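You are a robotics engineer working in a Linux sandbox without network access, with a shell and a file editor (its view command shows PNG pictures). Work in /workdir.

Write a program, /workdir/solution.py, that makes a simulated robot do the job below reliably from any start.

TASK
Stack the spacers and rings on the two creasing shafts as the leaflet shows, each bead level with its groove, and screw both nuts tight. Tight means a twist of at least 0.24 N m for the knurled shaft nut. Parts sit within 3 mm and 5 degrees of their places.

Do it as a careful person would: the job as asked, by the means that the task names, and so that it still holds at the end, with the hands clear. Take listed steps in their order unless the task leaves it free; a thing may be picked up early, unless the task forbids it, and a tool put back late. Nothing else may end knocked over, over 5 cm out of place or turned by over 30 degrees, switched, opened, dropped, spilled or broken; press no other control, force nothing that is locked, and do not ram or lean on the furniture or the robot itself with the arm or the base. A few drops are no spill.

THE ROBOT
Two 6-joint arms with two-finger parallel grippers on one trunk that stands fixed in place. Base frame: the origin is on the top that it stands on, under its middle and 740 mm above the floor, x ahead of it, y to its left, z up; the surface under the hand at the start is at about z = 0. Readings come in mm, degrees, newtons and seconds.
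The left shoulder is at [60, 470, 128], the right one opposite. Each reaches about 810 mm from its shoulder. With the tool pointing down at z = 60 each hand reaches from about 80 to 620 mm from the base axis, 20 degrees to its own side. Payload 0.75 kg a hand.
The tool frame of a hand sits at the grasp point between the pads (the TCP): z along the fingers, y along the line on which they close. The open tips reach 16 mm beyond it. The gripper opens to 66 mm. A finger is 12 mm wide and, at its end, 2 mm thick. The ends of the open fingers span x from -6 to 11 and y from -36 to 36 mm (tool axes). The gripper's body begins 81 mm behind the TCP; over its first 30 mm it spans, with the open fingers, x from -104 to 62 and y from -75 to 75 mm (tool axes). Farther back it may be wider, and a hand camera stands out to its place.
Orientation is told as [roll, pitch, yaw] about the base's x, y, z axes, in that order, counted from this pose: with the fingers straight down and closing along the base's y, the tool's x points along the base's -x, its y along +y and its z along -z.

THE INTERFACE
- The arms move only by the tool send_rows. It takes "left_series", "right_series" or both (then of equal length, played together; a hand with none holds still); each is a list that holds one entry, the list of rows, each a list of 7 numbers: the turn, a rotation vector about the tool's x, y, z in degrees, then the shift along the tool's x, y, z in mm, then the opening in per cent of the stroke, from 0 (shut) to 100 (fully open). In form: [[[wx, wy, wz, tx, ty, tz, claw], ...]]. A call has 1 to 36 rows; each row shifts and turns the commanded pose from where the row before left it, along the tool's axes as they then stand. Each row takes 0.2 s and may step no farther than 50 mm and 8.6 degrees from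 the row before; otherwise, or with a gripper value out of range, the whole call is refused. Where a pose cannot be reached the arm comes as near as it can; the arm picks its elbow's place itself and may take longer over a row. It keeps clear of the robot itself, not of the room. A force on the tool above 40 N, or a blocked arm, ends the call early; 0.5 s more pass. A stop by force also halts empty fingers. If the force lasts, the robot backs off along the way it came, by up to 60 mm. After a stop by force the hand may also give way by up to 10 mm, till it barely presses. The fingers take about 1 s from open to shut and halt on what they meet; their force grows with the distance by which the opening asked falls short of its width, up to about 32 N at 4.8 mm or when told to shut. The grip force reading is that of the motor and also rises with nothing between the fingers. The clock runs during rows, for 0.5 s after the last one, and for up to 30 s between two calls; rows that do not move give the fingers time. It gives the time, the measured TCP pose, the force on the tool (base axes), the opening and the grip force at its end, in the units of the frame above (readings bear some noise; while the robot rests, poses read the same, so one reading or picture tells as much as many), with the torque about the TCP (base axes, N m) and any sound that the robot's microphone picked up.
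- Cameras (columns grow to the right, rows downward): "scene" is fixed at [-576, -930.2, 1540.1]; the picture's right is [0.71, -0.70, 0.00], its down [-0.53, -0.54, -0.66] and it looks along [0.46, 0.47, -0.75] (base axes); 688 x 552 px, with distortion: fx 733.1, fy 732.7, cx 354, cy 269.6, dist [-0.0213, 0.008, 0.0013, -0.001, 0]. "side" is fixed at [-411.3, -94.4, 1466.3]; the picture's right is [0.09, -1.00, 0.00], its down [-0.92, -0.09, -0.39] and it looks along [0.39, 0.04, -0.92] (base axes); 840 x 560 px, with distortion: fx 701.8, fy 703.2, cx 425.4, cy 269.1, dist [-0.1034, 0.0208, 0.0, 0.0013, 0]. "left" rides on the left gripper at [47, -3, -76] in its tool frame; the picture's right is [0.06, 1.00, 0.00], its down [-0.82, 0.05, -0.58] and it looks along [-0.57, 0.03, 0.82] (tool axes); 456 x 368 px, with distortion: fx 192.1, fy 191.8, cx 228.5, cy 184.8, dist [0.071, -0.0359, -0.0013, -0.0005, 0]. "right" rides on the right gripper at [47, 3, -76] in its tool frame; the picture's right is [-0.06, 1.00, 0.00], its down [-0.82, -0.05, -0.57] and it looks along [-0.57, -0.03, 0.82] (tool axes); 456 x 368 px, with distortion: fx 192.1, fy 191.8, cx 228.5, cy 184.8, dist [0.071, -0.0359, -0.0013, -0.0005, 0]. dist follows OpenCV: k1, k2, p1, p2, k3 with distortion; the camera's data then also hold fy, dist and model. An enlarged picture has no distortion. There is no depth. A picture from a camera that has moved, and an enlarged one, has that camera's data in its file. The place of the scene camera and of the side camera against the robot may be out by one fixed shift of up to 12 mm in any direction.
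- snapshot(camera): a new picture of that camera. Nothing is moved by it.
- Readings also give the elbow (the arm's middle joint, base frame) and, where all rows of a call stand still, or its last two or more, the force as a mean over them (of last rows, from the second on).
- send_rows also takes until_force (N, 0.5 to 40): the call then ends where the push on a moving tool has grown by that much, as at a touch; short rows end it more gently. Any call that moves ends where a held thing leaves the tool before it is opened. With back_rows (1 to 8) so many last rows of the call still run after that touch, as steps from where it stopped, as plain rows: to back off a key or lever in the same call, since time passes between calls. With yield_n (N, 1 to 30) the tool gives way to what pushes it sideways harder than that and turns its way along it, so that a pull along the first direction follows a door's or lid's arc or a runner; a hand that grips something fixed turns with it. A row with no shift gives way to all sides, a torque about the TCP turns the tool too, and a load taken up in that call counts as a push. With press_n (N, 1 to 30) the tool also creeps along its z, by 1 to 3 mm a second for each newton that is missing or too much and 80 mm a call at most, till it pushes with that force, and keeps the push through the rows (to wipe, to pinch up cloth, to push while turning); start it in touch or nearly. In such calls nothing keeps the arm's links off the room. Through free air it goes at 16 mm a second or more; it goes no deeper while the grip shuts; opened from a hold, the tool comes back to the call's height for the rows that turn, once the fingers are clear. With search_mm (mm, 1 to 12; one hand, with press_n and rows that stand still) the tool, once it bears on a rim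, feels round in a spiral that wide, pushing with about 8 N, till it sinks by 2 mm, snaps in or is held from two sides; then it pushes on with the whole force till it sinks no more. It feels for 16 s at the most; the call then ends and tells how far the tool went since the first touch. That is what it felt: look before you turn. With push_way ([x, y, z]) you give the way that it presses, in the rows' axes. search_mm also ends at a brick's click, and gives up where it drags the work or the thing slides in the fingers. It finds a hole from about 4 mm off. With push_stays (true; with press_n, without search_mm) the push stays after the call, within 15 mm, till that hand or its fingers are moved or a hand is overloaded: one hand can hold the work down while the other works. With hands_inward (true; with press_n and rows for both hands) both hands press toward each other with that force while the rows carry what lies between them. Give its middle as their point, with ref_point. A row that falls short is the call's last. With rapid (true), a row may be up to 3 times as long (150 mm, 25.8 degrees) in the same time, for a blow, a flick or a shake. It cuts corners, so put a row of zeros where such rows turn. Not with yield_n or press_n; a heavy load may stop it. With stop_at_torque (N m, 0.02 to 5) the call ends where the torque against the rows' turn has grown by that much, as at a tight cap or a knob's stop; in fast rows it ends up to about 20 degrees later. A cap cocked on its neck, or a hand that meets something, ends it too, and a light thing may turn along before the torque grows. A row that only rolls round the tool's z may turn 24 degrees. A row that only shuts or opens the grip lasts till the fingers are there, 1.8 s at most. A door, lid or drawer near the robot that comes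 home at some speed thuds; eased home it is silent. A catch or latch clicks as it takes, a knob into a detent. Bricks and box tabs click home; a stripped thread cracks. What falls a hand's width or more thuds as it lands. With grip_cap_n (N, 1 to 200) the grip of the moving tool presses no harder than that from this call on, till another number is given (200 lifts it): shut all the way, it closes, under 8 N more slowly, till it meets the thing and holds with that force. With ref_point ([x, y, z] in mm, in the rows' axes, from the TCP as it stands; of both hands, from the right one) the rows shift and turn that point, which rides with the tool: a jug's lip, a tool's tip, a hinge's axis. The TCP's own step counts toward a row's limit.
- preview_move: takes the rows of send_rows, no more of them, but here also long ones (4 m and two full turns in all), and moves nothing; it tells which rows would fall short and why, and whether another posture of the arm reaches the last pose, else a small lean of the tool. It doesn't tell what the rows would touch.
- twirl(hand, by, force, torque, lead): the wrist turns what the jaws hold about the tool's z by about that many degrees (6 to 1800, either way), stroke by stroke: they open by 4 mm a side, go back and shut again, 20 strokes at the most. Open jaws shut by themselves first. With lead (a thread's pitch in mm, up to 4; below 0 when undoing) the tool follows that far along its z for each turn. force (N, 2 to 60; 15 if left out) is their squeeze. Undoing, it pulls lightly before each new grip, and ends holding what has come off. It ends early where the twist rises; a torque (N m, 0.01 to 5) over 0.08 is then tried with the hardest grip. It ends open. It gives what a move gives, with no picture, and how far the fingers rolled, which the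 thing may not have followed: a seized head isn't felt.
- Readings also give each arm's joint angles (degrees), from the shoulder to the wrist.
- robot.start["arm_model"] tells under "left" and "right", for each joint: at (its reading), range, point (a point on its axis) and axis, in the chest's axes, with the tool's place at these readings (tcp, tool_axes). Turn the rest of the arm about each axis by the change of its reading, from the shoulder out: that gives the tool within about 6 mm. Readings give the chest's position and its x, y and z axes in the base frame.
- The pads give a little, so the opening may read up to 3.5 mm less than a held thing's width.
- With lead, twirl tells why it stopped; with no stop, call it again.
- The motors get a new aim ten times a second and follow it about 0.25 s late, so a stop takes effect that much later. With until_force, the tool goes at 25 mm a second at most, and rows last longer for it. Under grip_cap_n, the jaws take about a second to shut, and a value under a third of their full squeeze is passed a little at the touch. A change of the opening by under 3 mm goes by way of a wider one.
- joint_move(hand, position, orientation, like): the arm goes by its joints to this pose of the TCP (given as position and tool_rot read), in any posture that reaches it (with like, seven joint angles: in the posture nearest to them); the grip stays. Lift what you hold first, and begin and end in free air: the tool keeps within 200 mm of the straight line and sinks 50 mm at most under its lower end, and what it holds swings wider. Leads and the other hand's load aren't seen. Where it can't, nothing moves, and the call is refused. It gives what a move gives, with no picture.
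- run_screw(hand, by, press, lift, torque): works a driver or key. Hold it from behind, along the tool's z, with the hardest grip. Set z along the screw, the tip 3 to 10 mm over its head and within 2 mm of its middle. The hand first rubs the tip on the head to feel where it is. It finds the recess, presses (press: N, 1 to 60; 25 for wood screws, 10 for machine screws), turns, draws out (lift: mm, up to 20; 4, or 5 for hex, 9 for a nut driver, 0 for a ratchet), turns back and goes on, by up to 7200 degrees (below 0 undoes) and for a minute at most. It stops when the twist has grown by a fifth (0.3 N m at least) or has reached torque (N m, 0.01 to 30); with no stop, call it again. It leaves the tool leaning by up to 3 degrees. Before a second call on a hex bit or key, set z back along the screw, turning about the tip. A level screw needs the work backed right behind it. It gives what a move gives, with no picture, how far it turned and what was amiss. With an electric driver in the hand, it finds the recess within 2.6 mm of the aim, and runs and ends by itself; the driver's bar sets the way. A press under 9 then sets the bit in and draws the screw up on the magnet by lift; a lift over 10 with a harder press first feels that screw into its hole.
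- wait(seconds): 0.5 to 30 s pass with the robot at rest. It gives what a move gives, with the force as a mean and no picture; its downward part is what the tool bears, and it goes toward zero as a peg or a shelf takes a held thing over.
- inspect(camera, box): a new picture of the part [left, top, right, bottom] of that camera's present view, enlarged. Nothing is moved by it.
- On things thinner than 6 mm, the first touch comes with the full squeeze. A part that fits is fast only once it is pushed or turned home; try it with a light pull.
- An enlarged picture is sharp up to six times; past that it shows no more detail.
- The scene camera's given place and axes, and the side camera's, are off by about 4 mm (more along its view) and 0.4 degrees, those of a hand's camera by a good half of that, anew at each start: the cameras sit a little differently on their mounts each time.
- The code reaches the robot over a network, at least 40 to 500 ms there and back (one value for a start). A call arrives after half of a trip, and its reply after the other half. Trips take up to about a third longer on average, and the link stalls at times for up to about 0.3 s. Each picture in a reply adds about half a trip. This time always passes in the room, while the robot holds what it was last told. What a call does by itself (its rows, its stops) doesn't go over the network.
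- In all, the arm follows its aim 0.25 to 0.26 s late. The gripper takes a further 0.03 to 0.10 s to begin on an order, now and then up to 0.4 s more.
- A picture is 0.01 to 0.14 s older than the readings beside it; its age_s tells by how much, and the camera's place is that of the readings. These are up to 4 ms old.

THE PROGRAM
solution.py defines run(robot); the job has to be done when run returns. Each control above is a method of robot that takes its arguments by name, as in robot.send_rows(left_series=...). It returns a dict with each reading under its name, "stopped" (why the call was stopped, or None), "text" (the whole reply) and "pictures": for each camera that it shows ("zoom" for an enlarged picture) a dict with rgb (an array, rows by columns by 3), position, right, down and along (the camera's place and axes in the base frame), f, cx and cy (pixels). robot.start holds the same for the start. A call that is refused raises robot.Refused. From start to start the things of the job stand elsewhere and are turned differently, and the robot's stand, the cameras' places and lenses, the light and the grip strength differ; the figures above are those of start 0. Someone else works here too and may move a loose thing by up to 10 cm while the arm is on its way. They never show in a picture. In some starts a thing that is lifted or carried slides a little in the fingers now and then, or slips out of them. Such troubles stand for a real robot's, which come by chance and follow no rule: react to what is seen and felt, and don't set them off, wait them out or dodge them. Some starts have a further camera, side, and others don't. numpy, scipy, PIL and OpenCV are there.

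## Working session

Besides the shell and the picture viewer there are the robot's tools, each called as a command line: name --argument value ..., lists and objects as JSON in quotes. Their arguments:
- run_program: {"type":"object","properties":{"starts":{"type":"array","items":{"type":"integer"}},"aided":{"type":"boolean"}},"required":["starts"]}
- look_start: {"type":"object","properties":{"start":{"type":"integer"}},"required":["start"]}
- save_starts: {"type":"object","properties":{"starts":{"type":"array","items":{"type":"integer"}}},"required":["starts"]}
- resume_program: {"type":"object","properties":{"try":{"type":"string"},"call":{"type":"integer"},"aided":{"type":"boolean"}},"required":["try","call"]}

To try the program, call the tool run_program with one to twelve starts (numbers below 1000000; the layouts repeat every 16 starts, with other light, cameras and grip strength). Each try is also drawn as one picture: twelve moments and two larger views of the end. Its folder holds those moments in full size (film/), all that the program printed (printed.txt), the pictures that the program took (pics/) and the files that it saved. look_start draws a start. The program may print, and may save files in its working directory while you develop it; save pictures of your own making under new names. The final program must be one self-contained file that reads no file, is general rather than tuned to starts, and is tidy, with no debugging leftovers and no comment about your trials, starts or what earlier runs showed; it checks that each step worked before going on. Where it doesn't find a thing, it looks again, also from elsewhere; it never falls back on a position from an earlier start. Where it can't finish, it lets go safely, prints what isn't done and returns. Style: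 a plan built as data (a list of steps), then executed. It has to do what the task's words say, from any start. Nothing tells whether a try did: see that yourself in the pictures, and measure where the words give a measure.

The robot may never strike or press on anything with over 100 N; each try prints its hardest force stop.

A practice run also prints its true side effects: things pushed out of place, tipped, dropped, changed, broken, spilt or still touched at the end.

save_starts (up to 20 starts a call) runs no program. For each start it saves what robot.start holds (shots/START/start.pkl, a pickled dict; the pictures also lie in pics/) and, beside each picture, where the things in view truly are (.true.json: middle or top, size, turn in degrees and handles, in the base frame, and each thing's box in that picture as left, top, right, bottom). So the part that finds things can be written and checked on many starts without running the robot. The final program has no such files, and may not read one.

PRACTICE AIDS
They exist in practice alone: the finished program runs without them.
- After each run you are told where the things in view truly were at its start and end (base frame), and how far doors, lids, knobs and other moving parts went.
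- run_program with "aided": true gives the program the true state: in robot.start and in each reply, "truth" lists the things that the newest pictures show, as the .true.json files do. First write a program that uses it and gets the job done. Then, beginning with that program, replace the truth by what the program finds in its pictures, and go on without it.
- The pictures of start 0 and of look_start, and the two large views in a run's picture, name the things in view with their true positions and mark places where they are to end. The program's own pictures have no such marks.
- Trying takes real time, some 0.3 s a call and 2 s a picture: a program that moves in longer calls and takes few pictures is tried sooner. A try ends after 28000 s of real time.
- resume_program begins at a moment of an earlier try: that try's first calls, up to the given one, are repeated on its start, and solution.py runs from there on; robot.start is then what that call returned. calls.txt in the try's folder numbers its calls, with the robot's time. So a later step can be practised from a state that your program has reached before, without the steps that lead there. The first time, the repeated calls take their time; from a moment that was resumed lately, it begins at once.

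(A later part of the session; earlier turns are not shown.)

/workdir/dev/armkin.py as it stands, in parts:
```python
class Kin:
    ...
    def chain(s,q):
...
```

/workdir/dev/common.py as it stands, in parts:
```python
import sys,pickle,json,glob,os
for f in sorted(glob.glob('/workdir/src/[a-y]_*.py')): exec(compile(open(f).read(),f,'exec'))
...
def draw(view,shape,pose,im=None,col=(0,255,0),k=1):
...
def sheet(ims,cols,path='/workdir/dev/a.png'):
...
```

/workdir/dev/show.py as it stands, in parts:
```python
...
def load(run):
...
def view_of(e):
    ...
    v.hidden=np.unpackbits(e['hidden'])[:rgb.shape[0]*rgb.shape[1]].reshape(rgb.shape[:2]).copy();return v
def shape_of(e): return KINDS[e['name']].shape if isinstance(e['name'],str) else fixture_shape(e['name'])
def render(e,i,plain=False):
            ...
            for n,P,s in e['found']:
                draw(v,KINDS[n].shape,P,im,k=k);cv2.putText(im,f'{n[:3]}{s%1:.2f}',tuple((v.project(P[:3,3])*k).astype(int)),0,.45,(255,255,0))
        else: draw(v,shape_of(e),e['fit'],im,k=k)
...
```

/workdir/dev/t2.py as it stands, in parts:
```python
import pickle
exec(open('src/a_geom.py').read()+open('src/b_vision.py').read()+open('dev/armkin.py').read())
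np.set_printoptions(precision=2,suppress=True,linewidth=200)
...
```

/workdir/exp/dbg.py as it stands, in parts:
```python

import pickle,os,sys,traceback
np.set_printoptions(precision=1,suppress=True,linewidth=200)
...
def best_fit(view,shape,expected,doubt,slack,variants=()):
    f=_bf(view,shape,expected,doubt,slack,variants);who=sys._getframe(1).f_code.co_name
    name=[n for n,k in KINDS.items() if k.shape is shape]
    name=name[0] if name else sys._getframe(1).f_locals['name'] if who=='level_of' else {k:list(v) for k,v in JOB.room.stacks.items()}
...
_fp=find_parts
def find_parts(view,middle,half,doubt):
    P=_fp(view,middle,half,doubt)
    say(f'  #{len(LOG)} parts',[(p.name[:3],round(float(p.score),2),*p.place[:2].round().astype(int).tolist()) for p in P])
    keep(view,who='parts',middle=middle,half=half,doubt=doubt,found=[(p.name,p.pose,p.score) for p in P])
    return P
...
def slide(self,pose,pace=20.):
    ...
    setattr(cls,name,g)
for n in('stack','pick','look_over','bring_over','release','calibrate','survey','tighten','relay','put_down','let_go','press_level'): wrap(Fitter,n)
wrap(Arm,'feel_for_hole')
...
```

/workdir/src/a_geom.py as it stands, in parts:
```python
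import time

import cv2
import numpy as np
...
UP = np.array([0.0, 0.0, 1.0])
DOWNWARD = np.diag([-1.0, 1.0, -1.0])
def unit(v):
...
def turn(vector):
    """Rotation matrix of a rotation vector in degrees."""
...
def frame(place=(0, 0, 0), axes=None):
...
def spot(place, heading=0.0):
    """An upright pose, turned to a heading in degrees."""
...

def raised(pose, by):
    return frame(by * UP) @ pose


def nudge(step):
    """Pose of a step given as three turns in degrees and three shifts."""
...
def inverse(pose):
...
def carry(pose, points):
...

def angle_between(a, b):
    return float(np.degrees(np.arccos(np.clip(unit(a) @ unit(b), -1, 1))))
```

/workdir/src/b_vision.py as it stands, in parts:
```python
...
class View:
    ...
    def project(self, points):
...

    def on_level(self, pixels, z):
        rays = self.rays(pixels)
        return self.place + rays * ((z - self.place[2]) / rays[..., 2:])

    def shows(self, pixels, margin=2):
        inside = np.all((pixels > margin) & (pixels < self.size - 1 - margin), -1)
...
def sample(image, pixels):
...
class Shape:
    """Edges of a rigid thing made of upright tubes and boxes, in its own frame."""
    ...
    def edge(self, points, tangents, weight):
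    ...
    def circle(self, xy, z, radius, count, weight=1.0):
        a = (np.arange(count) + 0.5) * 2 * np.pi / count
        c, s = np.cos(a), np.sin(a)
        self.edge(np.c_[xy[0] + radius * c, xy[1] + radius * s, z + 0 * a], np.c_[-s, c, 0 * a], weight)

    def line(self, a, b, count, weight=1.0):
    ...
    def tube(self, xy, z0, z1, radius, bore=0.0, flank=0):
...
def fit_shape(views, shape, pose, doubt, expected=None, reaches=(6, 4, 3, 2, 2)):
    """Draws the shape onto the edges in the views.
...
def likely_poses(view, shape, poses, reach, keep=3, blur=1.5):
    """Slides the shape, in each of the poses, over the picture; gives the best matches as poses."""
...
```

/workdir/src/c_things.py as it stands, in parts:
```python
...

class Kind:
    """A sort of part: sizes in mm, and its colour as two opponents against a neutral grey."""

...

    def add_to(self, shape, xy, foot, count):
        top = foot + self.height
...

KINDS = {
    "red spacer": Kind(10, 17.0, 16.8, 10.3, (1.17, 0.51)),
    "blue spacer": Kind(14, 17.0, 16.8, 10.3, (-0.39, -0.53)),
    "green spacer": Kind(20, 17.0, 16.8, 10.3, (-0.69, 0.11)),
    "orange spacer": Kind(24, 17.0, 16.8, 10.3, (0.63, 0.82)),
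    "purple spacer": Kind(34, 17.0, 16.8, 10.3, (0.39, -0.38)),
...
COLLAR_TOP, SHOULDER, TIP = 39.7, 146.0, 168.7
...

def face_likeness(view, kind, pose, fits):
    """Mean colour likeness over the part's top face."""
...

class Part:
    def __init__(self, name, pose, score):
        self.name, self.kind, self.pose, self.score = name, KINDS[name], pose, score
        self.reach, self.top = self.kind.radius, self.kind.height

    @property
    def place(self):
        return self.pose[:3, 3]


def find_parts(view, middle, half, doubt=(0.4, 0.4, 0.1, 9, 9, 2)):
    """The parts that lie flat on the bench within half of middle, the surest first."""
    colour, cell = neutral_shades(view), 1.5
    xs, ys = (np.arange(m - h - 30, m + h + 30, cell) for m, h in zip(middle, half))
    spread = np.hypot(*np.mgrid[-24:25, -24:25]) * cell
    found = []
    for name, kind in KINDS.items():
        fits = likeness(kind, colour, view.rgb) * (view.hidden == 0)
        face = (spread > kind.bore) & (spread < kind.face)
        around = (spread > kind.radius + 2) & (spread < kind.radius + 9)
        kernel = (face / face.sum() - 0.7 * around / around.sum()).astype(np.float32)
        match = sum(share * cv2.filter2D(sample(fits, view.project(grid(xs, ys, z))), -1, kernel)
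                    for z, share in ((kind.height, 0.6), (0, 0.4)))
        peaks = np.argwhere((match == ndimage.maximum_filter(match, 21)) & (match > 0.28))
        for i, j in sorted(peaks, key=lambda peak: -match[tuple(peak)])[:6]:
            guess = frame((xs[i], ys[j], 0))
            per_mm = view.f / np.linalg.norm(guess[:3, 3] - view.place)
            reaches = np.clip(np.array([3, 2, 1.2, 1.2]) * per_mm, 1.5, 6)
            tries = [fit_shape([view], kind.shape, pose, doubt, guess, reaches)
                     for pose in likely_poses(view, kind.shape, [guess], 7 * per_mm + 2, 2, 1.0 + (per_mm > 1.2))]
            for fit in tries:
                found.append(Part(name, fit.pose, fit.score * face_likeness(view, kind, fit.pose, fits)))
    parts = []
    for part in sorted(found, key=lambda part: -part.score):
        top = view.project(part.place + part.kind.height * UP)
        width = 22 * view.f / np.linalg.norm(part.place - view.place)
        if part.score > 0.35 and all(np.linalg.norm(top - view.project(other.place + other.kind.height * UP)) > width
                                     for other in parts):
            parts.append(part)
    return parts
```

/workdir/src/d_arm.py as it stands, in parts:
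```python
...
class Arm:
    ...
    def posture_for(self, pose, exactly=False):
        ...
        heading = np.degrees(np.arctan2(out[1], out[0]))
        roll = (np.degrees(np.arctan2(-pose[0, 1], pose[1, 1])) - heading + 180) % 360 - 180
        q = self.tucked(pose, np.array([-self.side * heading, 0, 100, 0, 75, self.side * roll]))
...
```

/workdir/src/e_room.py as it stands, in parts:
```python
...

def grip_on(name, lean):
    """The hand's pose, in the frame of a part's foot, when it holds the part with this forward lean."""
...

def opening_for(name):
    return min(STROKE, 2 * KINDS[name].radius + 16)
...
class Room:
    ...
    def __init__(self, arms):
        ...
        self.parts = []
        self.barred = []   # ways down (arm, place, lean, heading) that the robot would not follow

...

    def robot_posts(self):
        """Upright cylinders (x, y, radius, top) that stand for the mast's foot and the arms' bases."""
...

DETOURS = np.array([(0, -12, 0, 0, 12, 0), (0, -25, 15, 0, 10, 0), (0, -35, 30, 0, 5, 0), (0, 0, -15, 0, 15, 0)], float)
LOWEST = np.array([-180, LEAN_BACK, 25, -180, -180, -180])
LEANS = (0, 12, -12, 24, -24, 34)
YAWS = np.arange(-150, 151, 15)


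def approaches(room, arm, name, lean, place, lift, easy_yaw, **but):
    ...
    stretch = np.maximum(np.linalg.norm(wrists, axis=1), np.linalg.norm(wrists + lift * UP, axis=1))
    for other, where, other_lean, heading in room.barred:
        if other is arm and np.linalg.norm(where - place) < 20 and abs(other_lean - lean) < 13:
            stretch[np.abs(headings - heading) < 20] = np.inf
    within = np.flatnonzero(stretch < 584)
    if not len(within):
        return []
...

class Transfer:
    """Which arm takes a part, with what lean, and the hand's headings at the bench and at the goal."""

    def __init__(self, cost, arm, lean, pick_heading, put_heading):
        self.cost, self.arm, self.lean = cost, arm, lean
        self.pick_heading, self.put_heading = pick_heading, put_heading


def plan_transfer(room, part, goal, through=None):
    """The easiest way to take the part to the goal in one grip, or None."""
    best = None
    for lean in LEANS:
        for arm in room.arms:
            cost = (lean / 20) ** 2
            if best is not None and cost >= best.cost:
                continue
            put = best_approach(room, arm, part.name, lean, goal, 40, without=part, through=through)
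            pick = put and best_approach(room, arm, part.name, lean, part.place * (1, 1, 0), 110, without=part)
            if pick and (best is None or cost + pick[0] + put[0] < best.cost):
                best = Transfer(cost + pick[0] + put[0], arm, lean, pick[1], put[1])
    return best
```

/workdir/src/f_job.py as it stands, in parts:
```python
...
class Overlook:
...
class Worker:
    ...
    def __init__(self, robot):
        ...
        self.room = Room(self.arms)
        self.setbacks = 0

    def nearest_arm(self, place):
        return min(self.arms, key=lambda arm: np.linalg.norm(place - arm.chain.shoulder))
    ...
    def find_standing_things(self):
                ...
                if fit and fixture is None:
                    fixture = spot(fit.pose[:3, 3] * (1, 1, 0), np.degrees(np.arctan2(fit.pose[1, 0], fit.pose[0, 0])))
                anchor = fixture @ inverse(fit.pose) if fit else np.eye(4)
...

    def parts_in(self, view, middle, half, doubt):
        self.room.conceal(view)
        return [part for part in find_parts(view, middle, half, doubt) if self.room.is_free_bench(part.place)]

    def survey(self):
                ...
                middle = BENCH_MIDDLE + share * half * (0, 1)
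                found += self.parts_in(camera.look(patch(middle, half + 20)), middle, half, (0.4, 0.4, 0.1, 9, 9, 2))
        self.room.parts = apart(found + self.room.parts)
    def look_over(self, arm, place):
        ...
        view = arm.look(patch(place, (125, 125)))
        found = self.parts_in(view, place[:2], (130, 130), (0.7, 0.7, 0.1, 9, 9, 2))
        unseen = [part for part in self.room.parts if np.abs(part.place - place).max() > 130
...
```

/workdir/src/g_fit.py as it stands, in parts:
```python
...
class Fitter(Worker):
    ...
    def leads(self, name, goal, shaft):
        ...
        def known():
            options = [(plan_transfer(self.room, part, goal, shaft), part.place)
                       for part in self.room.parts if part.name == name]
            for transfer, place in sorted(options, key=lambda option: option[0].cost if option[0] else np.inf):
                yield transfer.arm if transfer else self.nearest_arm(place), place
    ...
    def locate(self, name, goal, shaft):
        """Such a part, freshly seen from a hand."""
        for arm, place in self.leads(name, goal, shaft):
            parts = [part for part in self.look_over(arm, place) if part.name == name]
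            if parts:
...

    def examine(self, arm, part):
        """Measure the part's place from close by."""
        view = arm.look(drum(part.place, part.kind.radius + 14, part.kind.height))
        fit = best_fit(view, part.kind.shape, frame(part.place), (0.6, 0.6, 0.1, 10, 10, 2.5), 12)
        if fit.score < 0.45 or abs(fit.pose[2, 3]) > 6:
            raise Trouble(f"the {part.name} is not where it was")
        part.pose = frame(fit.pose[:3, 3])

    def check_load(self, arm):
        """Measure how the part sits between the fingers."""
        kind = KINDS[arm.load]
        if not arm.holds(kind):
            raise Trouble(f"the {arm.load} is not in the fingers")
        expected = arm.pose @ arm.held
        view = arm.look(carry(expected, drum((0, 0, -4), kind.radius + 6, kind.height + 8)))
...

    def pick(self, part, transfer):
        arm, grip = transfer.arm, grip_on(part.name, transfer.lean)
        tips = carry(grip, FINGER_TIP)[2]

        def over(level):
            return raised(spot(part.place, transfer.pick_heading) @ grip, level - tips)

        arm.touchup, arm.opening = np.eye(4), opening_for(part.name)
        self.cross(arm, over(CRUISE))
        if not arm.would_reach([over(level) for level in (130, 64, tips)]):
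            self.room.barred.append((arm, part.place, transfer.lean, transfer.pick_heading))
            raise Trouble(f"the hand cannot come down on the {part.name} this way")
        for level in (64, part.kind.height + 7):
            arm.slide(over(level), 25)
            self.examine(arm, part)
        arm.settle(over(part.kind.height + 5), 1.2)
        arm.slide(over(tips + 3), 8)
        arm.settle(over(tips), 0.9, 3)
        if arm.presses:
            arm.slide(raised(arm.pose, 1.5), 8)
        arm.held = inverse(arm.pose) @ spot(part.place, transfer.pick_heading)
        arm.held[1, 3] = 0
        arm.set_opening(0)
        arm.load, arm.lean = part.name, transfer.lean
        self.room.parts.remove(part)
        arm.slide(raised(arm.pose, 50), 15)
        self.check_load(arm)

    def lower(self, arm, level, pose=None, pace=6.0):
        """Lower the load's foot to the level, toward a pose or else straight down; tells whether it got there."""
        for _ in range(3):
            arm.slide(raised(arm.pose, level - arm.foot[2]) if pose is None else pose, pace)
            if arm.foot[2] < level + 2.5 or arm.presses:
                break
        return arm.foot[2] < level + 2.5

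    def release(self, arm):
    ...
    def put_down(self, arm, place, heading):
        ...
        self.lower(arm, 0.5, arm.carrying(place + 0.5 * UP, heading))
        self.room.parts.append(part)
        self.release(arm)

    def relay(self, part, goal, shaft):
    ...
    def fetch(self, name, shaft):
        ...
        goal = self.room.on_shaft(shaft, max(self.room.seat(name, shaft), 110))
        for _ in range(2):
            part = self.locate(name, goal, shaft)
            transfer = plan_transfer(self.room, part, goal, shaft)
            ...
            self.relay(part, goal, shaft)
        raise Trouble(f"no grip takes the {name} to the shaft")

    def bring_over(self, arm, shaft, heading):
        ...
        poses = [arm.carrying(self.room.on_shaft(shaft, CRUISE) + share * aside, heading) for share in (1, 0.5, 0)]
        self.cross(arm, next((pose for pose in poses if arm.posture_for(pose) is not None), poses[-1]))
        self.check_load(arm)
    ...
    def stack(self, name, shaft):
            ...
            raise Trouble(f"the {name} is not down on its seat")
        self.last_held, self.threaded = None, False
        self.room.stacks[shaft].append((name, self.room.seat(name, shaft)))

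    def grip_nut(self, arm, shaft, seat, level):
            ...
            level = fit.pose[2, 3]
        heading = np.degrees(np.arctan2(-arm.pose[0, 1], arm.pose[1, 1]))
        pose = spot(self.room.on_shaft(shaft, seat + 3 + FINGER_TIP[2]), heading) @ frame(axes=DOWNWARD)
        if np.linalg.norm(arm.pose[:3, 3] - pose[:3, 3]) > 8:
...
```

```bash
cd /workdir/dev; cat tplan.py; cat > t18.py <<'E'
from common import *
class R: pass
def job(run,call=None):
    st,states=pickle.load(open(glob.glob(f'/workdir/runs/{run}')[0]+'/state.pkl','rb'))
    call=call or min(states);S=pickle.loads(states[call]);r=R();r.start=st;J=Fitter(r)
    for a,d in zip(J.arms,S['arms']): vars(a).update(d)
    J.room.fixture,J.room.leaflet,J.room.stacks=S['fixture'],S['leaflet'],S['stacks']
    J.room.parts=[Part(*p) for p in S['parts']]
    return J
if __name__=='__main__':
  for run,call,arm,name,shaft,h in(('024_start16',245,1,'purple spacer','groove',79.4),('024_start18',None,0,'silver spacer','bead',-117.8)):
    J=job(run,call);a=J.arms[arm]
    for tilt in(0,-7):
        a.held=inverse(grip_on(name,-24))@frame(KINDS[name].height*UP)@nudge([0,tilt,0,0,0,0])@frame(-KINDS[name].height*UP)
        for dh in(0,15,-15,30,-30):
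            o=[]
            for lv in(CRUISE,TIP,110):
                pose=a.carrying(J.room.on_shaft(shaft,lv),h+dh);q=a.posture_for(pose);o.append(None if q is None else q.round().astype(int))
            print(name,tilt,dh,*o)
E
python3 t18.py
```

```text
from common import *
fx=pickle.load(open('fx.pkl','rb'))
class Fake:
    def __init__(s,k): s.start=start(k)
ORDER=[("blue spacer","bead"),("red spacer","groove"),("brass bead ring","bead"),("black groove ring","groove"),("silver spacer","bead"),("purple spacer","groove"),("brass bead ring","bead"),("black groove ring","groove"),("orange spacer","bead"),("green spacer","groove"),(NUT,"bead"),(NUT,"groove")]
def world(s):
    rb=Fake(s);arms=[Arm(rb,h) for h in('left','right')];room=Room(arms)
    room.fixture=frame((130,-35,0)) if s%16 in(0,13,14) else frame((180,15,0))
    room.leaflet=room.fixture@inverse(fx[s,'scene'][0])@fx[s,'scene'][2]
    room.parts=[Part(t['name'].replace('shaft ',''),frame((*t['centre'][:2],0)),1) for t in truth(s) if t['name'].replace('shaft ','') in KINDS]
    return room
if __name__=='__main__':
  for s in range(16):
    room=world(s)
    out=[];t0=time.time()
    for name,shaft in ORDER:
        goal=room.on_shaft(shaft,max(room.seat(name,shaft),110))
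        o=[(plan_transfer(room,p,goal,shaft),p) for p in room.parts if p.name==name]
        ok=[x for x in o if x[0]]
        if not ok: out.append(name[:3]+':NONE'+str(o[0][1].place[:2]));p=o[0][1]
        else:
            t,p=min(ok,key=lambda x:x[0].cost)
            g=room.hand_gaps([spot(p.place,t.pick_heading)@grip_on(name,t.lean)],opening_for(name),without=p)[0]
            out.append(f"{name[:3]}:{t.arm.name[0]}{t.lean or ''}"+(f" g{g:.0f}" if g<12 else ''))
        room.parts.remove(p);room.stacks[shaft].append((name,room.seat(name,shaft)))
    print(s,round(time.time()-t0,1),' '.join(out))
purple spacer 0 0 [ 78  22  64   4 118  -3] [ 78  22  69   4 114  -3] [ 78  23  78   4 103  -3]
purple spacer 0 15 [ 81  21  65  -1 117 -16] [ 81  21  70  -1 113 -16] [ 81  22  79  -1 102 -15]
purple spacer 0 -15 [ 75  21  65  10 118  11] [ 75  21  70  10 113  11] [ 75  22  79   9 102  10]
purple spacer 0 30 [ 83  19  67  -6 115 -30] [ 83  19  72  -6 110 -29] [ 83  21  81  -6 100 -27]
purple spacer 0 -30 [ 72  20  67  15 115  24] [ 72  20  72  15 111  24] [ 72  21  81  14 100  22]
purple spacer -7 0 None None [ 78  28  73   4 111  -3]
purple spacer -7 15 None None [ 81  27  74  -2 110 -15]
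purple spacer -7 -15 None None [ 75  27  74  11 110  10]
purple spacer -7 30 None [ 84  24  68  -9 117 -29] [ 84  25  77  -8 107 -27]
purple spacer -7 -30 None [ 71  24  67  18 117  24] [ 71  25  76  17 107  21]
silver spacer 0 0 [ 79  25  57 -14 117 -46] [ 79  25  63 -13 112 -44] [ 79  25  73 -12 102 -41]
silver spacer 0 15 None [ 77  28  58  -9 117 -31] [ 77  28  69  -8 106 -29]
silver spacer 0 -15 [ 81  21  64 -17 111 -58] [ 81  21  69 -17 106 -57] [ 81  22  78 -16  96 -53]
silver spacer 0 30 None None [ 74  30  66  -3 109 -16]
silver spacer 0 -30 [ 83  17  70 -20 104 -71] [ 83  17  75 -19  99 -69] [ 83  18  84 -19  90 -65]
silver spacer -7 0 None [ 81  29  59 -18 118 -45] [ 81  29  69 -16 108 -41]
silver spacer -7 15 None None [ 78  33  63 -11 113 -29]
silver spacer -7 -15 [ 83  24  61 -23 115 -59] [ 83  24  66 -22 111 -56] [ 83  25  76 -21 101 -52]
silver spacer -7 30 None None [ 75  35  60  -5 117 -17]
silver spacer -7 -30 [ 85  19  70 -26 106 -70] [ 85  19  74 -25 102 -67] [ 85  21  83 -25  93 -62]
```

```bash
cd /workdir; cp -r src src_ctx4; python3 - <<'E'
import re
p='src/c_things.py';s=open(p).read()
old=s[s.index('class Kind:'):s.index('    def add_to')]
new='''class Toppled(Shape):
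    """Edges of a kind of part that lies on its side along x."""

    def __init__(self, kind):
        super().__init__()
        self.fall = frame(kind.radius * UP, turn([0, 90, 0])) @ frame(-kind.height / 2 * UP)
        for z in (0, kind.height):
            self.circle((0, 0), z, kind.face, 48)
            self.circle((0, 0), z, kind.bore, 24, 0.5)
        self.tube((0, 0), 0, kind.height, kind.face, kind.bore, flank=kind.height // 2)

    def outline(self, eye):
        points, tangents, weights, free = super().outline(carry(inverse(self.fall), eye))
        return carry(self.fall, points), tangents @ self.fall[:3, :3].T, weights, free


class Standing:
    """How a kind of part looks on end: its edges, its extent, points on its top and the band they lie in."""

    def __init__(self, kind):
        self.shape, self.reach, self.top, self.headings = kind.shape, kind.radius, kind.height, (0,)
        self.band, self.levels = (kind.bore, kind.face), ((kind.height, 0.6), (0, 0.4))
        self.skin = np.vstack([hoop(kind.bore + share * (kind.face - kind.bore), 24) + kind.height * UP
                               for share in (0.3, 0.7)])


class Lying:
    """The same for a part on its side."""

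    def __init__(self, kind):
        self.shape, self.headings = Toppled(kind), range(0, 180, 15)
        self.reach, self.top = np.hypot(kind.radius, kind.height / 2), 2 * kind.radius
        self.band, self.levels = (0, min(kind.face, kind.height / 2 + 3)), ((kind.radius, 1.0),)
        barrel = np.vstack([hoop(kind.face, 20) + share * kind.height * UP for share in np.linspace(0.15, 0.85, 6)])
        self.skin = carry(self.shape.fall, barrel[barrel[:, 0] < -0.4 * kind.face])


class Kind:
    """A sort of part: sizes in mm, and its colour as two opponents against a neutral grey."""

    def __init__(self, height, radius, face, bore, tint):
        self.height, self.radius, self.face, self.bore = height, radius, face, bore
        self.tint = np.array(tint, float)
        self.shape = Shape()
        self.add_to(self.shape, (0, 0), 0, 48)
        self.standing, self.lying = Standing(self), Lying(self)

'''
s=s.replace(old,new)
old=s[s.index('def face_likeness'):]
new='''class Part:
    """A loose part over a place on the bench; the heading is that of its axis, if it lies on its side."""

    def __init__(self, name, place, score=1.0, form=None, heading=0.0):
        self.name, self.kind, self.form = name, KINDS[name], form or KINDS[name].standing
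        self.place, self.heading, self.score = place, heading, score

    @property
    def lies(self):
        return self.form is self.kind.lying

    def move_to(self, pose):
        self.place, self.heading = pose[:3, 3], heading_of(pose) if self.lies else 0.0


def find_kind(view, name, form, fits, xs, ys, doubt):
    """Candidates for such a part in this form, at the places where the colour fits best."""
    spread = np.hypot(*np.mgrid[-26:27, -26:27]) * (xs[1] - xs[0])
    inside = (spread >= form.band[0]) & (spread < form.band[1])
    around = (spread > form.reach + 2) & (spread < form.reach + 9)
    kernel = (inside / inside.sum() - 0.7 * around / around.sum()).astype(np.float32)
    match = sum(share * cv2.filter2D(sample(fits, view.project(grid(xs, ys, z))), -1, kernel) for z, share in form.levels)
    peaks = np.argwhere((match == ndimage.maximum_filter(match, 21)) & (match > 0.28))
    for i, j in sorted(peaks, key=lambda peak: -match[tuple(peak)])[:6]:
        place = np.array([xs[i], ys[j], 0])
        per_mm = view.f / np.linalg.norm(place - view.place)
        reaches = np.clip(np.array([3, 2, 1.2, 1.2]) * per_mm, 1.5, 6)
        guesses = [spot(place, heading) for heading in form.headings]
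        for pose in likely_poses(view, form.shape, guesses, 7 * per_mm + 2, 2 + len(guesses) // 4, 1.0 + (per_mm > 1.2)):
            fit = fit_shape([view], form.shape, pose, doubt, spot(place, heading_of(pose)), reaches)
            pixels = view.project(carry(fit.pose, form.skin))
            shown = view.shows(pixels)
            if shown.mean() > 0.57:
                part = Part(name, place, fit.score * sample(fits, pixels[None, shown]).mean(), form)
                part.move_to(fit.pose)
                yield part


def find_parts(view, middle, half, doubt, fallen=()):
    """The parts on the bench within half of middle, the surest first. Those named as fallen may lie on their sides."""
    colour = neutral_shades(view)
    xs, ys = (np.arange(m - h - 30, m + h + 30, 1.5) for m, h in zip(middle, half))
    found = []
    for name, kind in KINDS.items():
        fits = likeness(kind, colour, view.rgb) * (view.hidden == 0)
        for form in (kind.standing, kind.lying)[:1 + (name in fallen)]:
            found += find_kind(view, name, form, fits, xs, ys, doubt)
    parts = []
    for part in sorted(found, key=lambda part: -part.score):
        top = view.project(part.place + part.form.top * UP)
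        width = 22 * view.f / np.linalg.norm(part.place - view.place)
        if part.score > 0.35 and all(np.linalg.norm(top - view.project(other.place + other.form.top * UP)) > width
                                     for other in parts):
            parts.append(part)
    return parts


'''
s=s.replace(old,new);open(p,'w').write(s)

p='src/a_geom.py';s=open(p).read()
s=s.replace('''def raised(pose, by):''','''def heading_of(pose):
    return float(np.degrees(np.arctan2(-pose[0, 1], pose[1, 1])))


def raised(pose, by):''')
s=s.replace('''def angle_between(a, b):
    return float(np.degrees(np.arccos(np.clip(unit(a) @ unit(b), -1, 1))))
''','''def hoop(radius, count):
    """Points on a level circle round the origin."""
    a = (np.arange(count) + 0.5) * 2 * np.pi / count
    return radius * np.c_[np.cos(a), np.sin(a), 0 * a]


def drum(foot, radius, height):
    return np.vstack([hoop(radius, 16) + foot + level * UP for level in (0, height)])
''')
open(p,'w').write(s)

p='src/b_vision.py';s=open(p).read()
s=s.replace('''        a = (np.arange(count) + 0.5) * 2 * np.pi / count
        c, s = np.cos(a), np.sin(a)
        self.edge(np.c_[xy[0] + radius * c, xy[1] + radius * s, z + 0 * a], np.c_[-s, c, 0 * a], weight)
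''','''        self.edge(hoop(radius, count) + (*xy, z), np.cross(UP, hoop(1, count)), weight)
''')
s=s.replace('''    def on_level(self, pixels, z):
        rays = self.rays(pixels)
        return self.place + rays * ((z - self.place[2]) / rays[..., 2:])

''','')
open(p,'w').write(s)

p='src/d_arm.py';s=open(p).read()
s=s.replace("roll = (np.degrees(np.arctan2(-pose[0, 1], pose[1, 1])) - heading + 180) % 360 - 180","roll = (heading_of(pose) - heading + 180) % 360 - 180")
open(p,'w').write(s)
E
grep -n "angle_between\|on_level\|\.pose\b.*part\|part\.pose\|Part(\|part\.top\|part\.reach" src/*.py exp/dbg.py dev/show.py dev/tplan.py
```

```text
src/c_things.py:210:                part = Part(name, place, fit.score * sample(fits, pixels[None, shown]).mean(), form)
src/e_room.py:82:        posts += [(*part.place[:2], part.reach, part.top) for part in self.parts if part is not without]
src/f_job.py:198:                  or not view.shows(view.project(drum(part.place, 20, part.top))).all()]
src/g_fit.py:47:        part.pose = frame(fit.pose[:3, 3])
src/g_fit.py:83:        arm.held = inverse(arm.pose) @ spot(part.place, transfer.pick_heading)
src/g_fit.py:106:        part = Part(arm.load, frame(place), 1.0)
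src/g_fit.py:117:            if transfer and plan_transfer(self.room, Part(part.name, frame(place), 0), goal, shaft):
exp/dbg.py:49:    return pickle.dumps(dict(arms=[{k:v for k,v in vars(a).items() if k not in('robot','chain','lens')} for a in J.arms],fixture=J.room.fixture,leaflet=J.room.leaflet,stacks=J.room.stacks,anchors=[c.anchor for c in J.cameras],parts=[(p.name,p.pose,p.score) for p in J.room.parts]))
exp/dbg.py:74:    J.room.parts=[Part(*p) for p in S['parts']]
dev/tplan.py:10:    room.parts=[Part(t['name'].replace('shaft ',''),frame((*t['centre'][:2],0)),1) for t in truth(s) if t['name'].replace('shaft ','') in KINDS]
```

```bash
cd /workdir; python3 - <<'E'
p='src/e_room.py';s=open(p).read()
s=s.replace("posts += [(*part.place[:2], part.reach, part.top) for part in self.parts if part is not without]","posts += [(*part.place[:2], part.form.reach, part.form.top) for part in self.parts if part is not without]")
s=s.replace(s[s.index("def drum("):s.index("DETOURS =")],"")
old=s[s.index("def grip_on("):s.index("def opening_for")]
new='''def leaning_grip(level, depth, lean):
    """The hand's pose with this forward lean, its pads at the level and its fingertips depth beyond that."""
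    return frame(level * UP, turn([0, -lean, 0]) @ DOWNWARD) @ frame(depth * UP - FINGER_TIP)


def tips_below(depth, lean):
    return depth * np.cos(np.radians(lean)) + 5 * abs(np.sin(np.radians(lean)))


def grip_on(name, lean):
    """The hand's pose, in the frame of a standing part's foot, when it holds the part with this forward lean."""
    height = KINDS[name].height
    tips = max(3.0, height - 20.0)
    depth = (height - tips) / 2
    return leaning_grip(tips + tips_below(depth, lean), depth, lean)


def grip_across(name, lean, tilt=90.0):
    """The same with the pads at the middle of a part that rests on the bench, its axis tilted from the upright."""
    kind = KINDS[name]
    middle = kind.height / 2 * np.cos(np.radians(tilt)) + kind.radius * np.sin(np.radians(tilt))
    return leaning_grip(max(middle, 3 + tips_below(7, lean)), 7, lean)


'''
s=s.replace(old,new)
s=s.replace("np.linalg.norm(where - place) < 20 and","np.linalg.norm((where - place)[:2]) < 20 and")
s=s.replace('''YAWS = np.arange(-150, 151, 15)
''','''YAWS = np.arange(-150, 151, 15)
TURNOVERS = ((-36, 45), (45, -36), (-25, 45), (45, -25), (34, -36), (0, 0), (20, 20), (-20, -20), (34, 34))
''')
old=s[s.index("class Transfer:"):]
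new='''class Transfer:
    """Which arm takes a part, with what lean, and the hand's headings against the part and at the goal."""

    def __init__(self, cost, arm, lean, pick_heading, put_heading):
        self.cost, self.arm, self.lean = cost, arm, lean
        self.pick_heading, self.put_heading = pick_heading, put_heading


def plan_transfer(room, part, goal, through=None):
    """The easiest way to take a standing part to the goal in one grip, or None."""
    best = None
    for lean in LEANS:
        for arm in room.arms:
            cost = (lean / 20) ** 2
            if best is not None and cost >= best.cost:
                continue
            put = best_approach(room, arm, part.name, lean, goal, 40, without=part, through=through)
            pick = put and best_approach(room, arm, part.name, lean, part.place * (1, 1, 0), 110, without=part)
            if pick and (best is None or cost + pick[0] + put[0] < best.cost):
                best = Transfer(cost + pick[0] + put[0], arm, lean, pick[1], put[1])
    return best


def plan_turnover(room, part):
    """A transfer, its goal and the lean there, that stand up a lying part or else move it into the open."""
    for lean, new_lean in TURNOVERS:
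        for arm in room.arms:
            for heading in (0, 180):
                pose = spot(part.place * (1, 1, 0), part.heading + heading) @ grip_across(part.name, lean)
                if room.is_barred(arm, part.place, lean, part.heading + heading) or not descent_is_free(
                        room, arm, part.name, pose, CRUISE, without=part):
                    continue
                for place in room.open_places((part.place + arm.chain.shoulder + (250, 0, 0)) / 2)[:20]:
                    put = best_approach(room, arm, part.name, new_lean, place, 40, without=part)
                    if put:
                        return Transfer(put[0], arm, lean, heading, put[1]), place, new_lean
    raise Trouble(f"the {part.name} lies where no hand can take it")


'''
s=s.replace(old,new)
old=s[s.index("    for other, where, other_lean, heading in room.barred:"):s.index("    if not len(within):")]
new='''    within = np.flatnonzero((stretch < 584) & ~room.is_barred(arm, place, lean, headings))
'''
s=s.replace(old,new)
s=s.replace('''    def robot_posts(self):''','''    def is_barred(self, arm, place, lean, headings):
        barred = np.zeros(np.shape(headings), bool)
        for other, where, other_lean, heading in self.barred:
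            if other is arm and np.linalg.norm((where - place)[:2]) < 20 and abs(other_lean - lean) < 13:
                barred |= np.abs((headings - heading + 180) % 360 - 180) < 20
        return barred

    def robot_posts(self):''')
s=s.replace("self.barred = []   # ways down (arm, place, lean, heading) that the robot would not follow","self.barred = []   # ways down (arm, place, lean, heading) that the arm turned out not to follow")
open(p,'w').write(s)

p='src/f_job.py';s=open(p).read()
s=s.replace("drum(part.place, 20, part.top)","drum(part.place, 20, part.form.top)")
s=s.replace('''        self.setbacks = 0
''','''        self.setbacks = 0
        self.fallen = ()   # names of parts that are looked for on their sides too
''')
s=s.replace('''    def parts_in(self, view, middle, half, doubt):
        self.room.conceal(view)
        return [part for part in find_parts(view, middle, half, doubt) if self.room.is_free_bench(part.place)]
''','''    def parts_in(self, view, middle, half, tilt):
        self.room.conceal(view)
        parts = find_parts(view, middle, half, (tilt, tilt, 10, 9, 9, 2), self.fallen)
        return [part for part in parts if self.room.is_free_bench(part.place)]
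''')
s=s.replace("middle, half, (0.4, 0.4, 0.1, 9, 9, 2))","middle, half, 0.4)").replace("(130, 130), (0.7, 0.7, 0.1, 9, 9, 2))","(130, 130), 0.7)")
open(p,'w').write(s)

p='src/g_fit.py';s=open(p).read()
s=s.replace('''            options = [(plan_transfer(self.room, part, goal, shaft), part.place)
                       for part in self.room.parts if part.name == name]
''','''            options = [(None if part.lies else plan_transfer(self.room, part, goal, shaft), part.place)
                       for part in self.room.parts if part.name == name]
''')
s=s.replace('''        """Such a part, freshly seen from a hand."""
''','''        """Such a part, freshly seen from a hand."""
        self.fallen = (name,) if self.setbacks else ()
''')
old=s[s.index("    def examine("):s.index("    def check_load")]
new='''    def examine(self, arm, part):
        """Measure the part's place from close by. After a setback it may be leaning on something."""
        form, expected = part.form, spot(part.place, part.heading)
        view = arm.look(drum(part.place, form.reach + 14, form.top))
        fit = best_fit(view, form.shape, expected, (0.6, 0.6, 3, 10, 10, 2.5), 12)
        if fit.score < 0.6 and self.setbacks and not part.lies:
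            leaning = [spot(part.place * (1, 1, 0) + 4 * UP) @ frame(axes=turn(axis)) for axis in hoop(14, 8)]
            fit = max(fit, best_fit(view, form.shape, expected, (12, 12, 3, 10, 10, 4), 12, leaning),
                      key=lambda fit: fit.score)
        if fit.score < 0.45 or not -6 < fit.pose[2, 3] < 10:
            raise Trouble(f"the {part.name} is not where it was")
        part.move_to(fit.pose)

'''
s=s.replace(old,new)
old=s[s.index("    def pick("):s.index("    def lower(")]
new='''    def pick(self, part, transfer):
        """Come down on the part, checking its place on the way, grip it and lift it a little."""
        arm, grip = transfer.arm, (grip_across if part.lies else grip_on)(part.name, transfer.lean)
        tips = carry(grip, FINGER_TIP)[2]

        def under():
            return spot(part.place, part.heading + transfer.pick_heading)

        def over(level):
            return raised(under() @ grip, level - tips)

        arm.touchup, arm.opening = np.eye(4), opening_for(part.name)
        self.cross(arm, over(CRUISE))
        if not arm.would_reach([over(level) for level in (130, 64, tips)]):
            self.room.barred.append((arm, part.place, transfer.lean, heading_of(under())))
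            raise Trouble(f"the hand cannot come down on the {part.name} this way")
        for level in (64, part.form.top + 7):
            arm.slide(over(level), 25)
            self.examine(arm, part)
        arm.settle(over(part.form.top + 5), 1.2)
        arm.slide(over(tips + 3), 8)
        arm.settle(over(tips), 0.9, 3)
        if arm.presses:
            arm.slide(raised(arm.pose, 1.5), 8)
        arm.held = inverse(arm.pose) @ under()
        arm.held[1, 3] = 0
        arm.set_opening(0)
        arm.load, arm.lean = part.name, transfer.lean
        self.room.parts.remove(part)
        arm.slide(raised(arm.pose, 50), 15)
        if not arm.holds(part.kind):
            raise Trouble(f"the {part.name} is not in the fingers")
        if not part.lies:
            self.check_load(arm)

'''
s=s.replace(old,new)
s=s.replace('''        part = Part(arm.load, frame(place), 1.0)
        self.cross''','''        self.cross''').replace('''        self.room.parts.append(part)
        self.release(arm)
''','''        self.room.parts.append(Part(arm.load, place))
        self.release(arm)

    def stand_up(self, part):
        """Take a lying part across its barrel and swing the hand over, so that it comes down on its end."""
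        transfer, place, lean = plan_turnover(self.room, part)
        arm = transfer.arm
        self.pick(part, transfer)
        self.rise(arm)
        arm.held, arm.lean = inverse(grip_across(part.name, lean, 90 - abs(lean - transfer.lean))), lean
        self.put_down(arm, place, transfer.put_heading)
''')
s=s.replace("Part(part.name, frame(place), 0)","Part(part.name, place)")
old=s[s.index("        for _ in range(2):\n            part = self.locate"):s.index('        raise Trouble(f"no grip takes')]
new='''        for _ in range(4):
            part = self.locate(name, goal, shaft)
            if part.lies:
                self.stand_up(part)
                continue
            transfer = plan_transfer(self.room, part, goal, shaft)
            if transfer:
                self.pick(part, transfer)
                return transfer
            self.relay(part, goal, shaft)
'''
s=s.replace(old,new)
old=s[s.index("        self.cross(arm, next((pose for pose in poses"):s.index("        self.check_load(arm)\n        self.sight_fixture(arm)")]
new='''        poses = [pose for pose in poses if arm.posture_for(pose) is not None]
        if not poses:
            self.room.barred.append((arm, self.room.on_shaft(shaft, 0), arm.lean, heading))
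            raise Trouble(f"the hand cannot hold the {arm.load} over the shaft this way")
        self.cross(arm, poses[0])
'''
s=s.replace(old,new)
s=s.replace('''        self.last_held, self.threaded = None, False
        self.room.stacks''','''        self.last_held, self.threaded, self.room.barred = None, False, []
        self.room.stacks''')
s=s.replace('''        heading = np.degrees(np.arctan2(-arm.pose[0, 1], arm.pose[1, 1]))
        pose = spot(self.room.on_shaft(shaft, seat + 3 + FINGER_TIP[2]), heading) @ frame(axes=DOWNWARD)''','''        pose = spot(self.room.on_shaft(shaft, seat + 3 + FINGER_TIP[2]), heading_of(arm.pose)) @ frame(axes=DOWNWARD)''')
open(p,'w').write(s)

p='src/f_job.py';s=open(p).read()
s=s.replace("np.degrees(np.arctan2(fit.pose[1, 0], fit.pose[0, 0]))","heading_of(fit.pose)")
open(p,'w').write(s)

p='exp/dbg.py';s=open(p).read()
s=s.replace("import pickle,os","import time,pickle,os")
s=s.replace("def find_parts(view,middle,half,doubt):\n    P=_fp(view,middle,half,doubt)","def find_parts(view,middle,half,doubt,fallen=()):\n    P=_fp(view,middle,half,doubt,fallen)")
s=s.replace("[(p.name[:3],round","[(p.name[:3]+('/%d'%p.heading if p.lies else ''),round")
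s=s.replace("found=[(p.name,p.pose,p.score) for p in P]","found=[(p.name+'/'*p.lies,spot(p.place,p.heading),p.score) for p in P]")
s=s.replace("parts=[(p.name,p.pose,p.score) for p in J.room.parts]","parts=[(p.name,frame(p.place),p.score) for p in J.room.parts]")
s=s.replace("J.room.parts=[Part(*p) for p in S['parts']]","J.room.parts=[Part(p[0],p[1][:3,3],p[2]) for p in S['parts']]")
s=s.replace("name=[n for n,k in KINDS.items() if k.shape is shape]","name=[n for n,k in KINDS.items() if k.shape is shape]+[n+'/' for n,k in KINDS.items() if k.lying.shape is shape]")
s=s.replace("'press_level'):","'press_level','stand_up'):")
open(p,'w').write(s)
p='dev/show.py';s=open(p).read()
s=s.replace("def shape_of(e): return KINDS[e['name']].shape if","def kshape(n): return KINDS[n[:-1]].lying.shape if n[-1]=='/' else KINDS[n].shape\ndef shape_of(e): return kshape(e['name']) if").replace("draw(v,KINDS[n].shape,P","draw(v,kshape(n),P")
open(p,'w').write(s)
p='dev/tplan.py';s=open(p).read()
s=s.replace("frame((*t['centre'][:2],0)),1)","np.array((*t['centre'][:2],0.)))");open(p,'w').write(s)
p='dev/t18.py';s=open(p).read()
s=s.replace("[Part(*p) for","[Part(p[0],p[1][:3,3],p[2]) for");open(p,'w').write(s)
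p='dev/common.py';s=open(p).read()
s=s.replace("import sys,","import time,sys,");open(p,'w').write(s)
p='src/a_geom.py';s=open(p).read()
s=s.replace("import time\n\n","");open(p,'w').write(s)
E
cd dev; cat > t19.py <<'E'
from show import *
ims=[]
for r,i,name in [('23_8',44,'purple spacer'),('23_9',34,'silver spacer'),('23_9',45,'purple spacer'),('23_9',56,'orange spacer'),('23_9',107,'brass bead ring'),('23_10',45,'purple spacer'),('23_7',55,'orange spacer'),('23_9',128,'orange spacer'),('23_9',104,'purple spacer')]:
    e=load(r)[i];v=view_of(e);t=time.time();P=find_parts(v,e['middle'],e['half'],(.7,.7,10,9,9,2),(name,))
    e['found']=[(p.name+'/'*p.lies,spot(p.place,p.heading),p.score) for p in P]
    T=e['truth'];T=T if isinstance(T,list) else T['things']
    print(r,i,round(time.time()-t,1),[(p.name[:3],p.lies,round(p.score,2),p.place.round().tolist(),round(p.heading)) for p in P if p.name==name],[(t['centre'],t['tilt'],t.get('yaw',t.get('turn'))) for t in T if t['name']==name])
    ims.append(render(e,i))
sheet([cv2.resize(i,None,fx=.8,fy=.8) for i in ims],3)
E
python3 t19.py
```

```text
23_8 44 1.1 [('pur', True, np.float64(0.72), [313.0, 3.0, -0.0], 19)] [([320.0, -3.0, 17.0], 90, -71.0)]
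23_9 34 1.2 [('sil', True, np.float64(0.82), [43.0, 322.0, 0.0], 11)] [([41.0, 332.0, 17.0], 90, 101.0)]
23_9 45 0.9 [('pur', True, np.float64(0.77), [182.0, -169.0, -1.0], 60)] [([178.0, -162.0, 17.0], 90, 150.0)]
23_9 56 1.1 [('ora', True, np.float64(0.75), [189.0, 318.0, 0.0], 1)] [([188.0, 325.0, 17.0], 90, -89.0)]
23_9 107 1.4 [('bra', True, np.float64(0.75), [62.0, 114.0, -0.0], 136)] [([249.0, -11.0, 7.0], 0, 51.0), ([58.0, 124.0, 26.0], 90, 46.0)]
23_10 45 1.2 [('pur', True, np.float64(0.78), [239.0, -414.0, 0.0], 154)] [([227.0, -414.0, 17.0], 90, 64.0)]
23_7 55 1.6 [('ora', False, np.float64(0.58), [243.0, 69.0, 0.0], 0)] [([233.0, 67.0, 16.0], 15, 123.0)]
23_9 128 1.9 [('ora', True, np.float64(0.72), [190.0, 317.0, -0.0], 2)] [([188.0, 325.0, 17.0], 90, -89.0)]
23_9 104 3.1 [('pur', True, np.float64(0.75), [233.0, -151.0, -0.0], 119)] [([228.0, -144.0, 17.0], 90, -150.0)]
```

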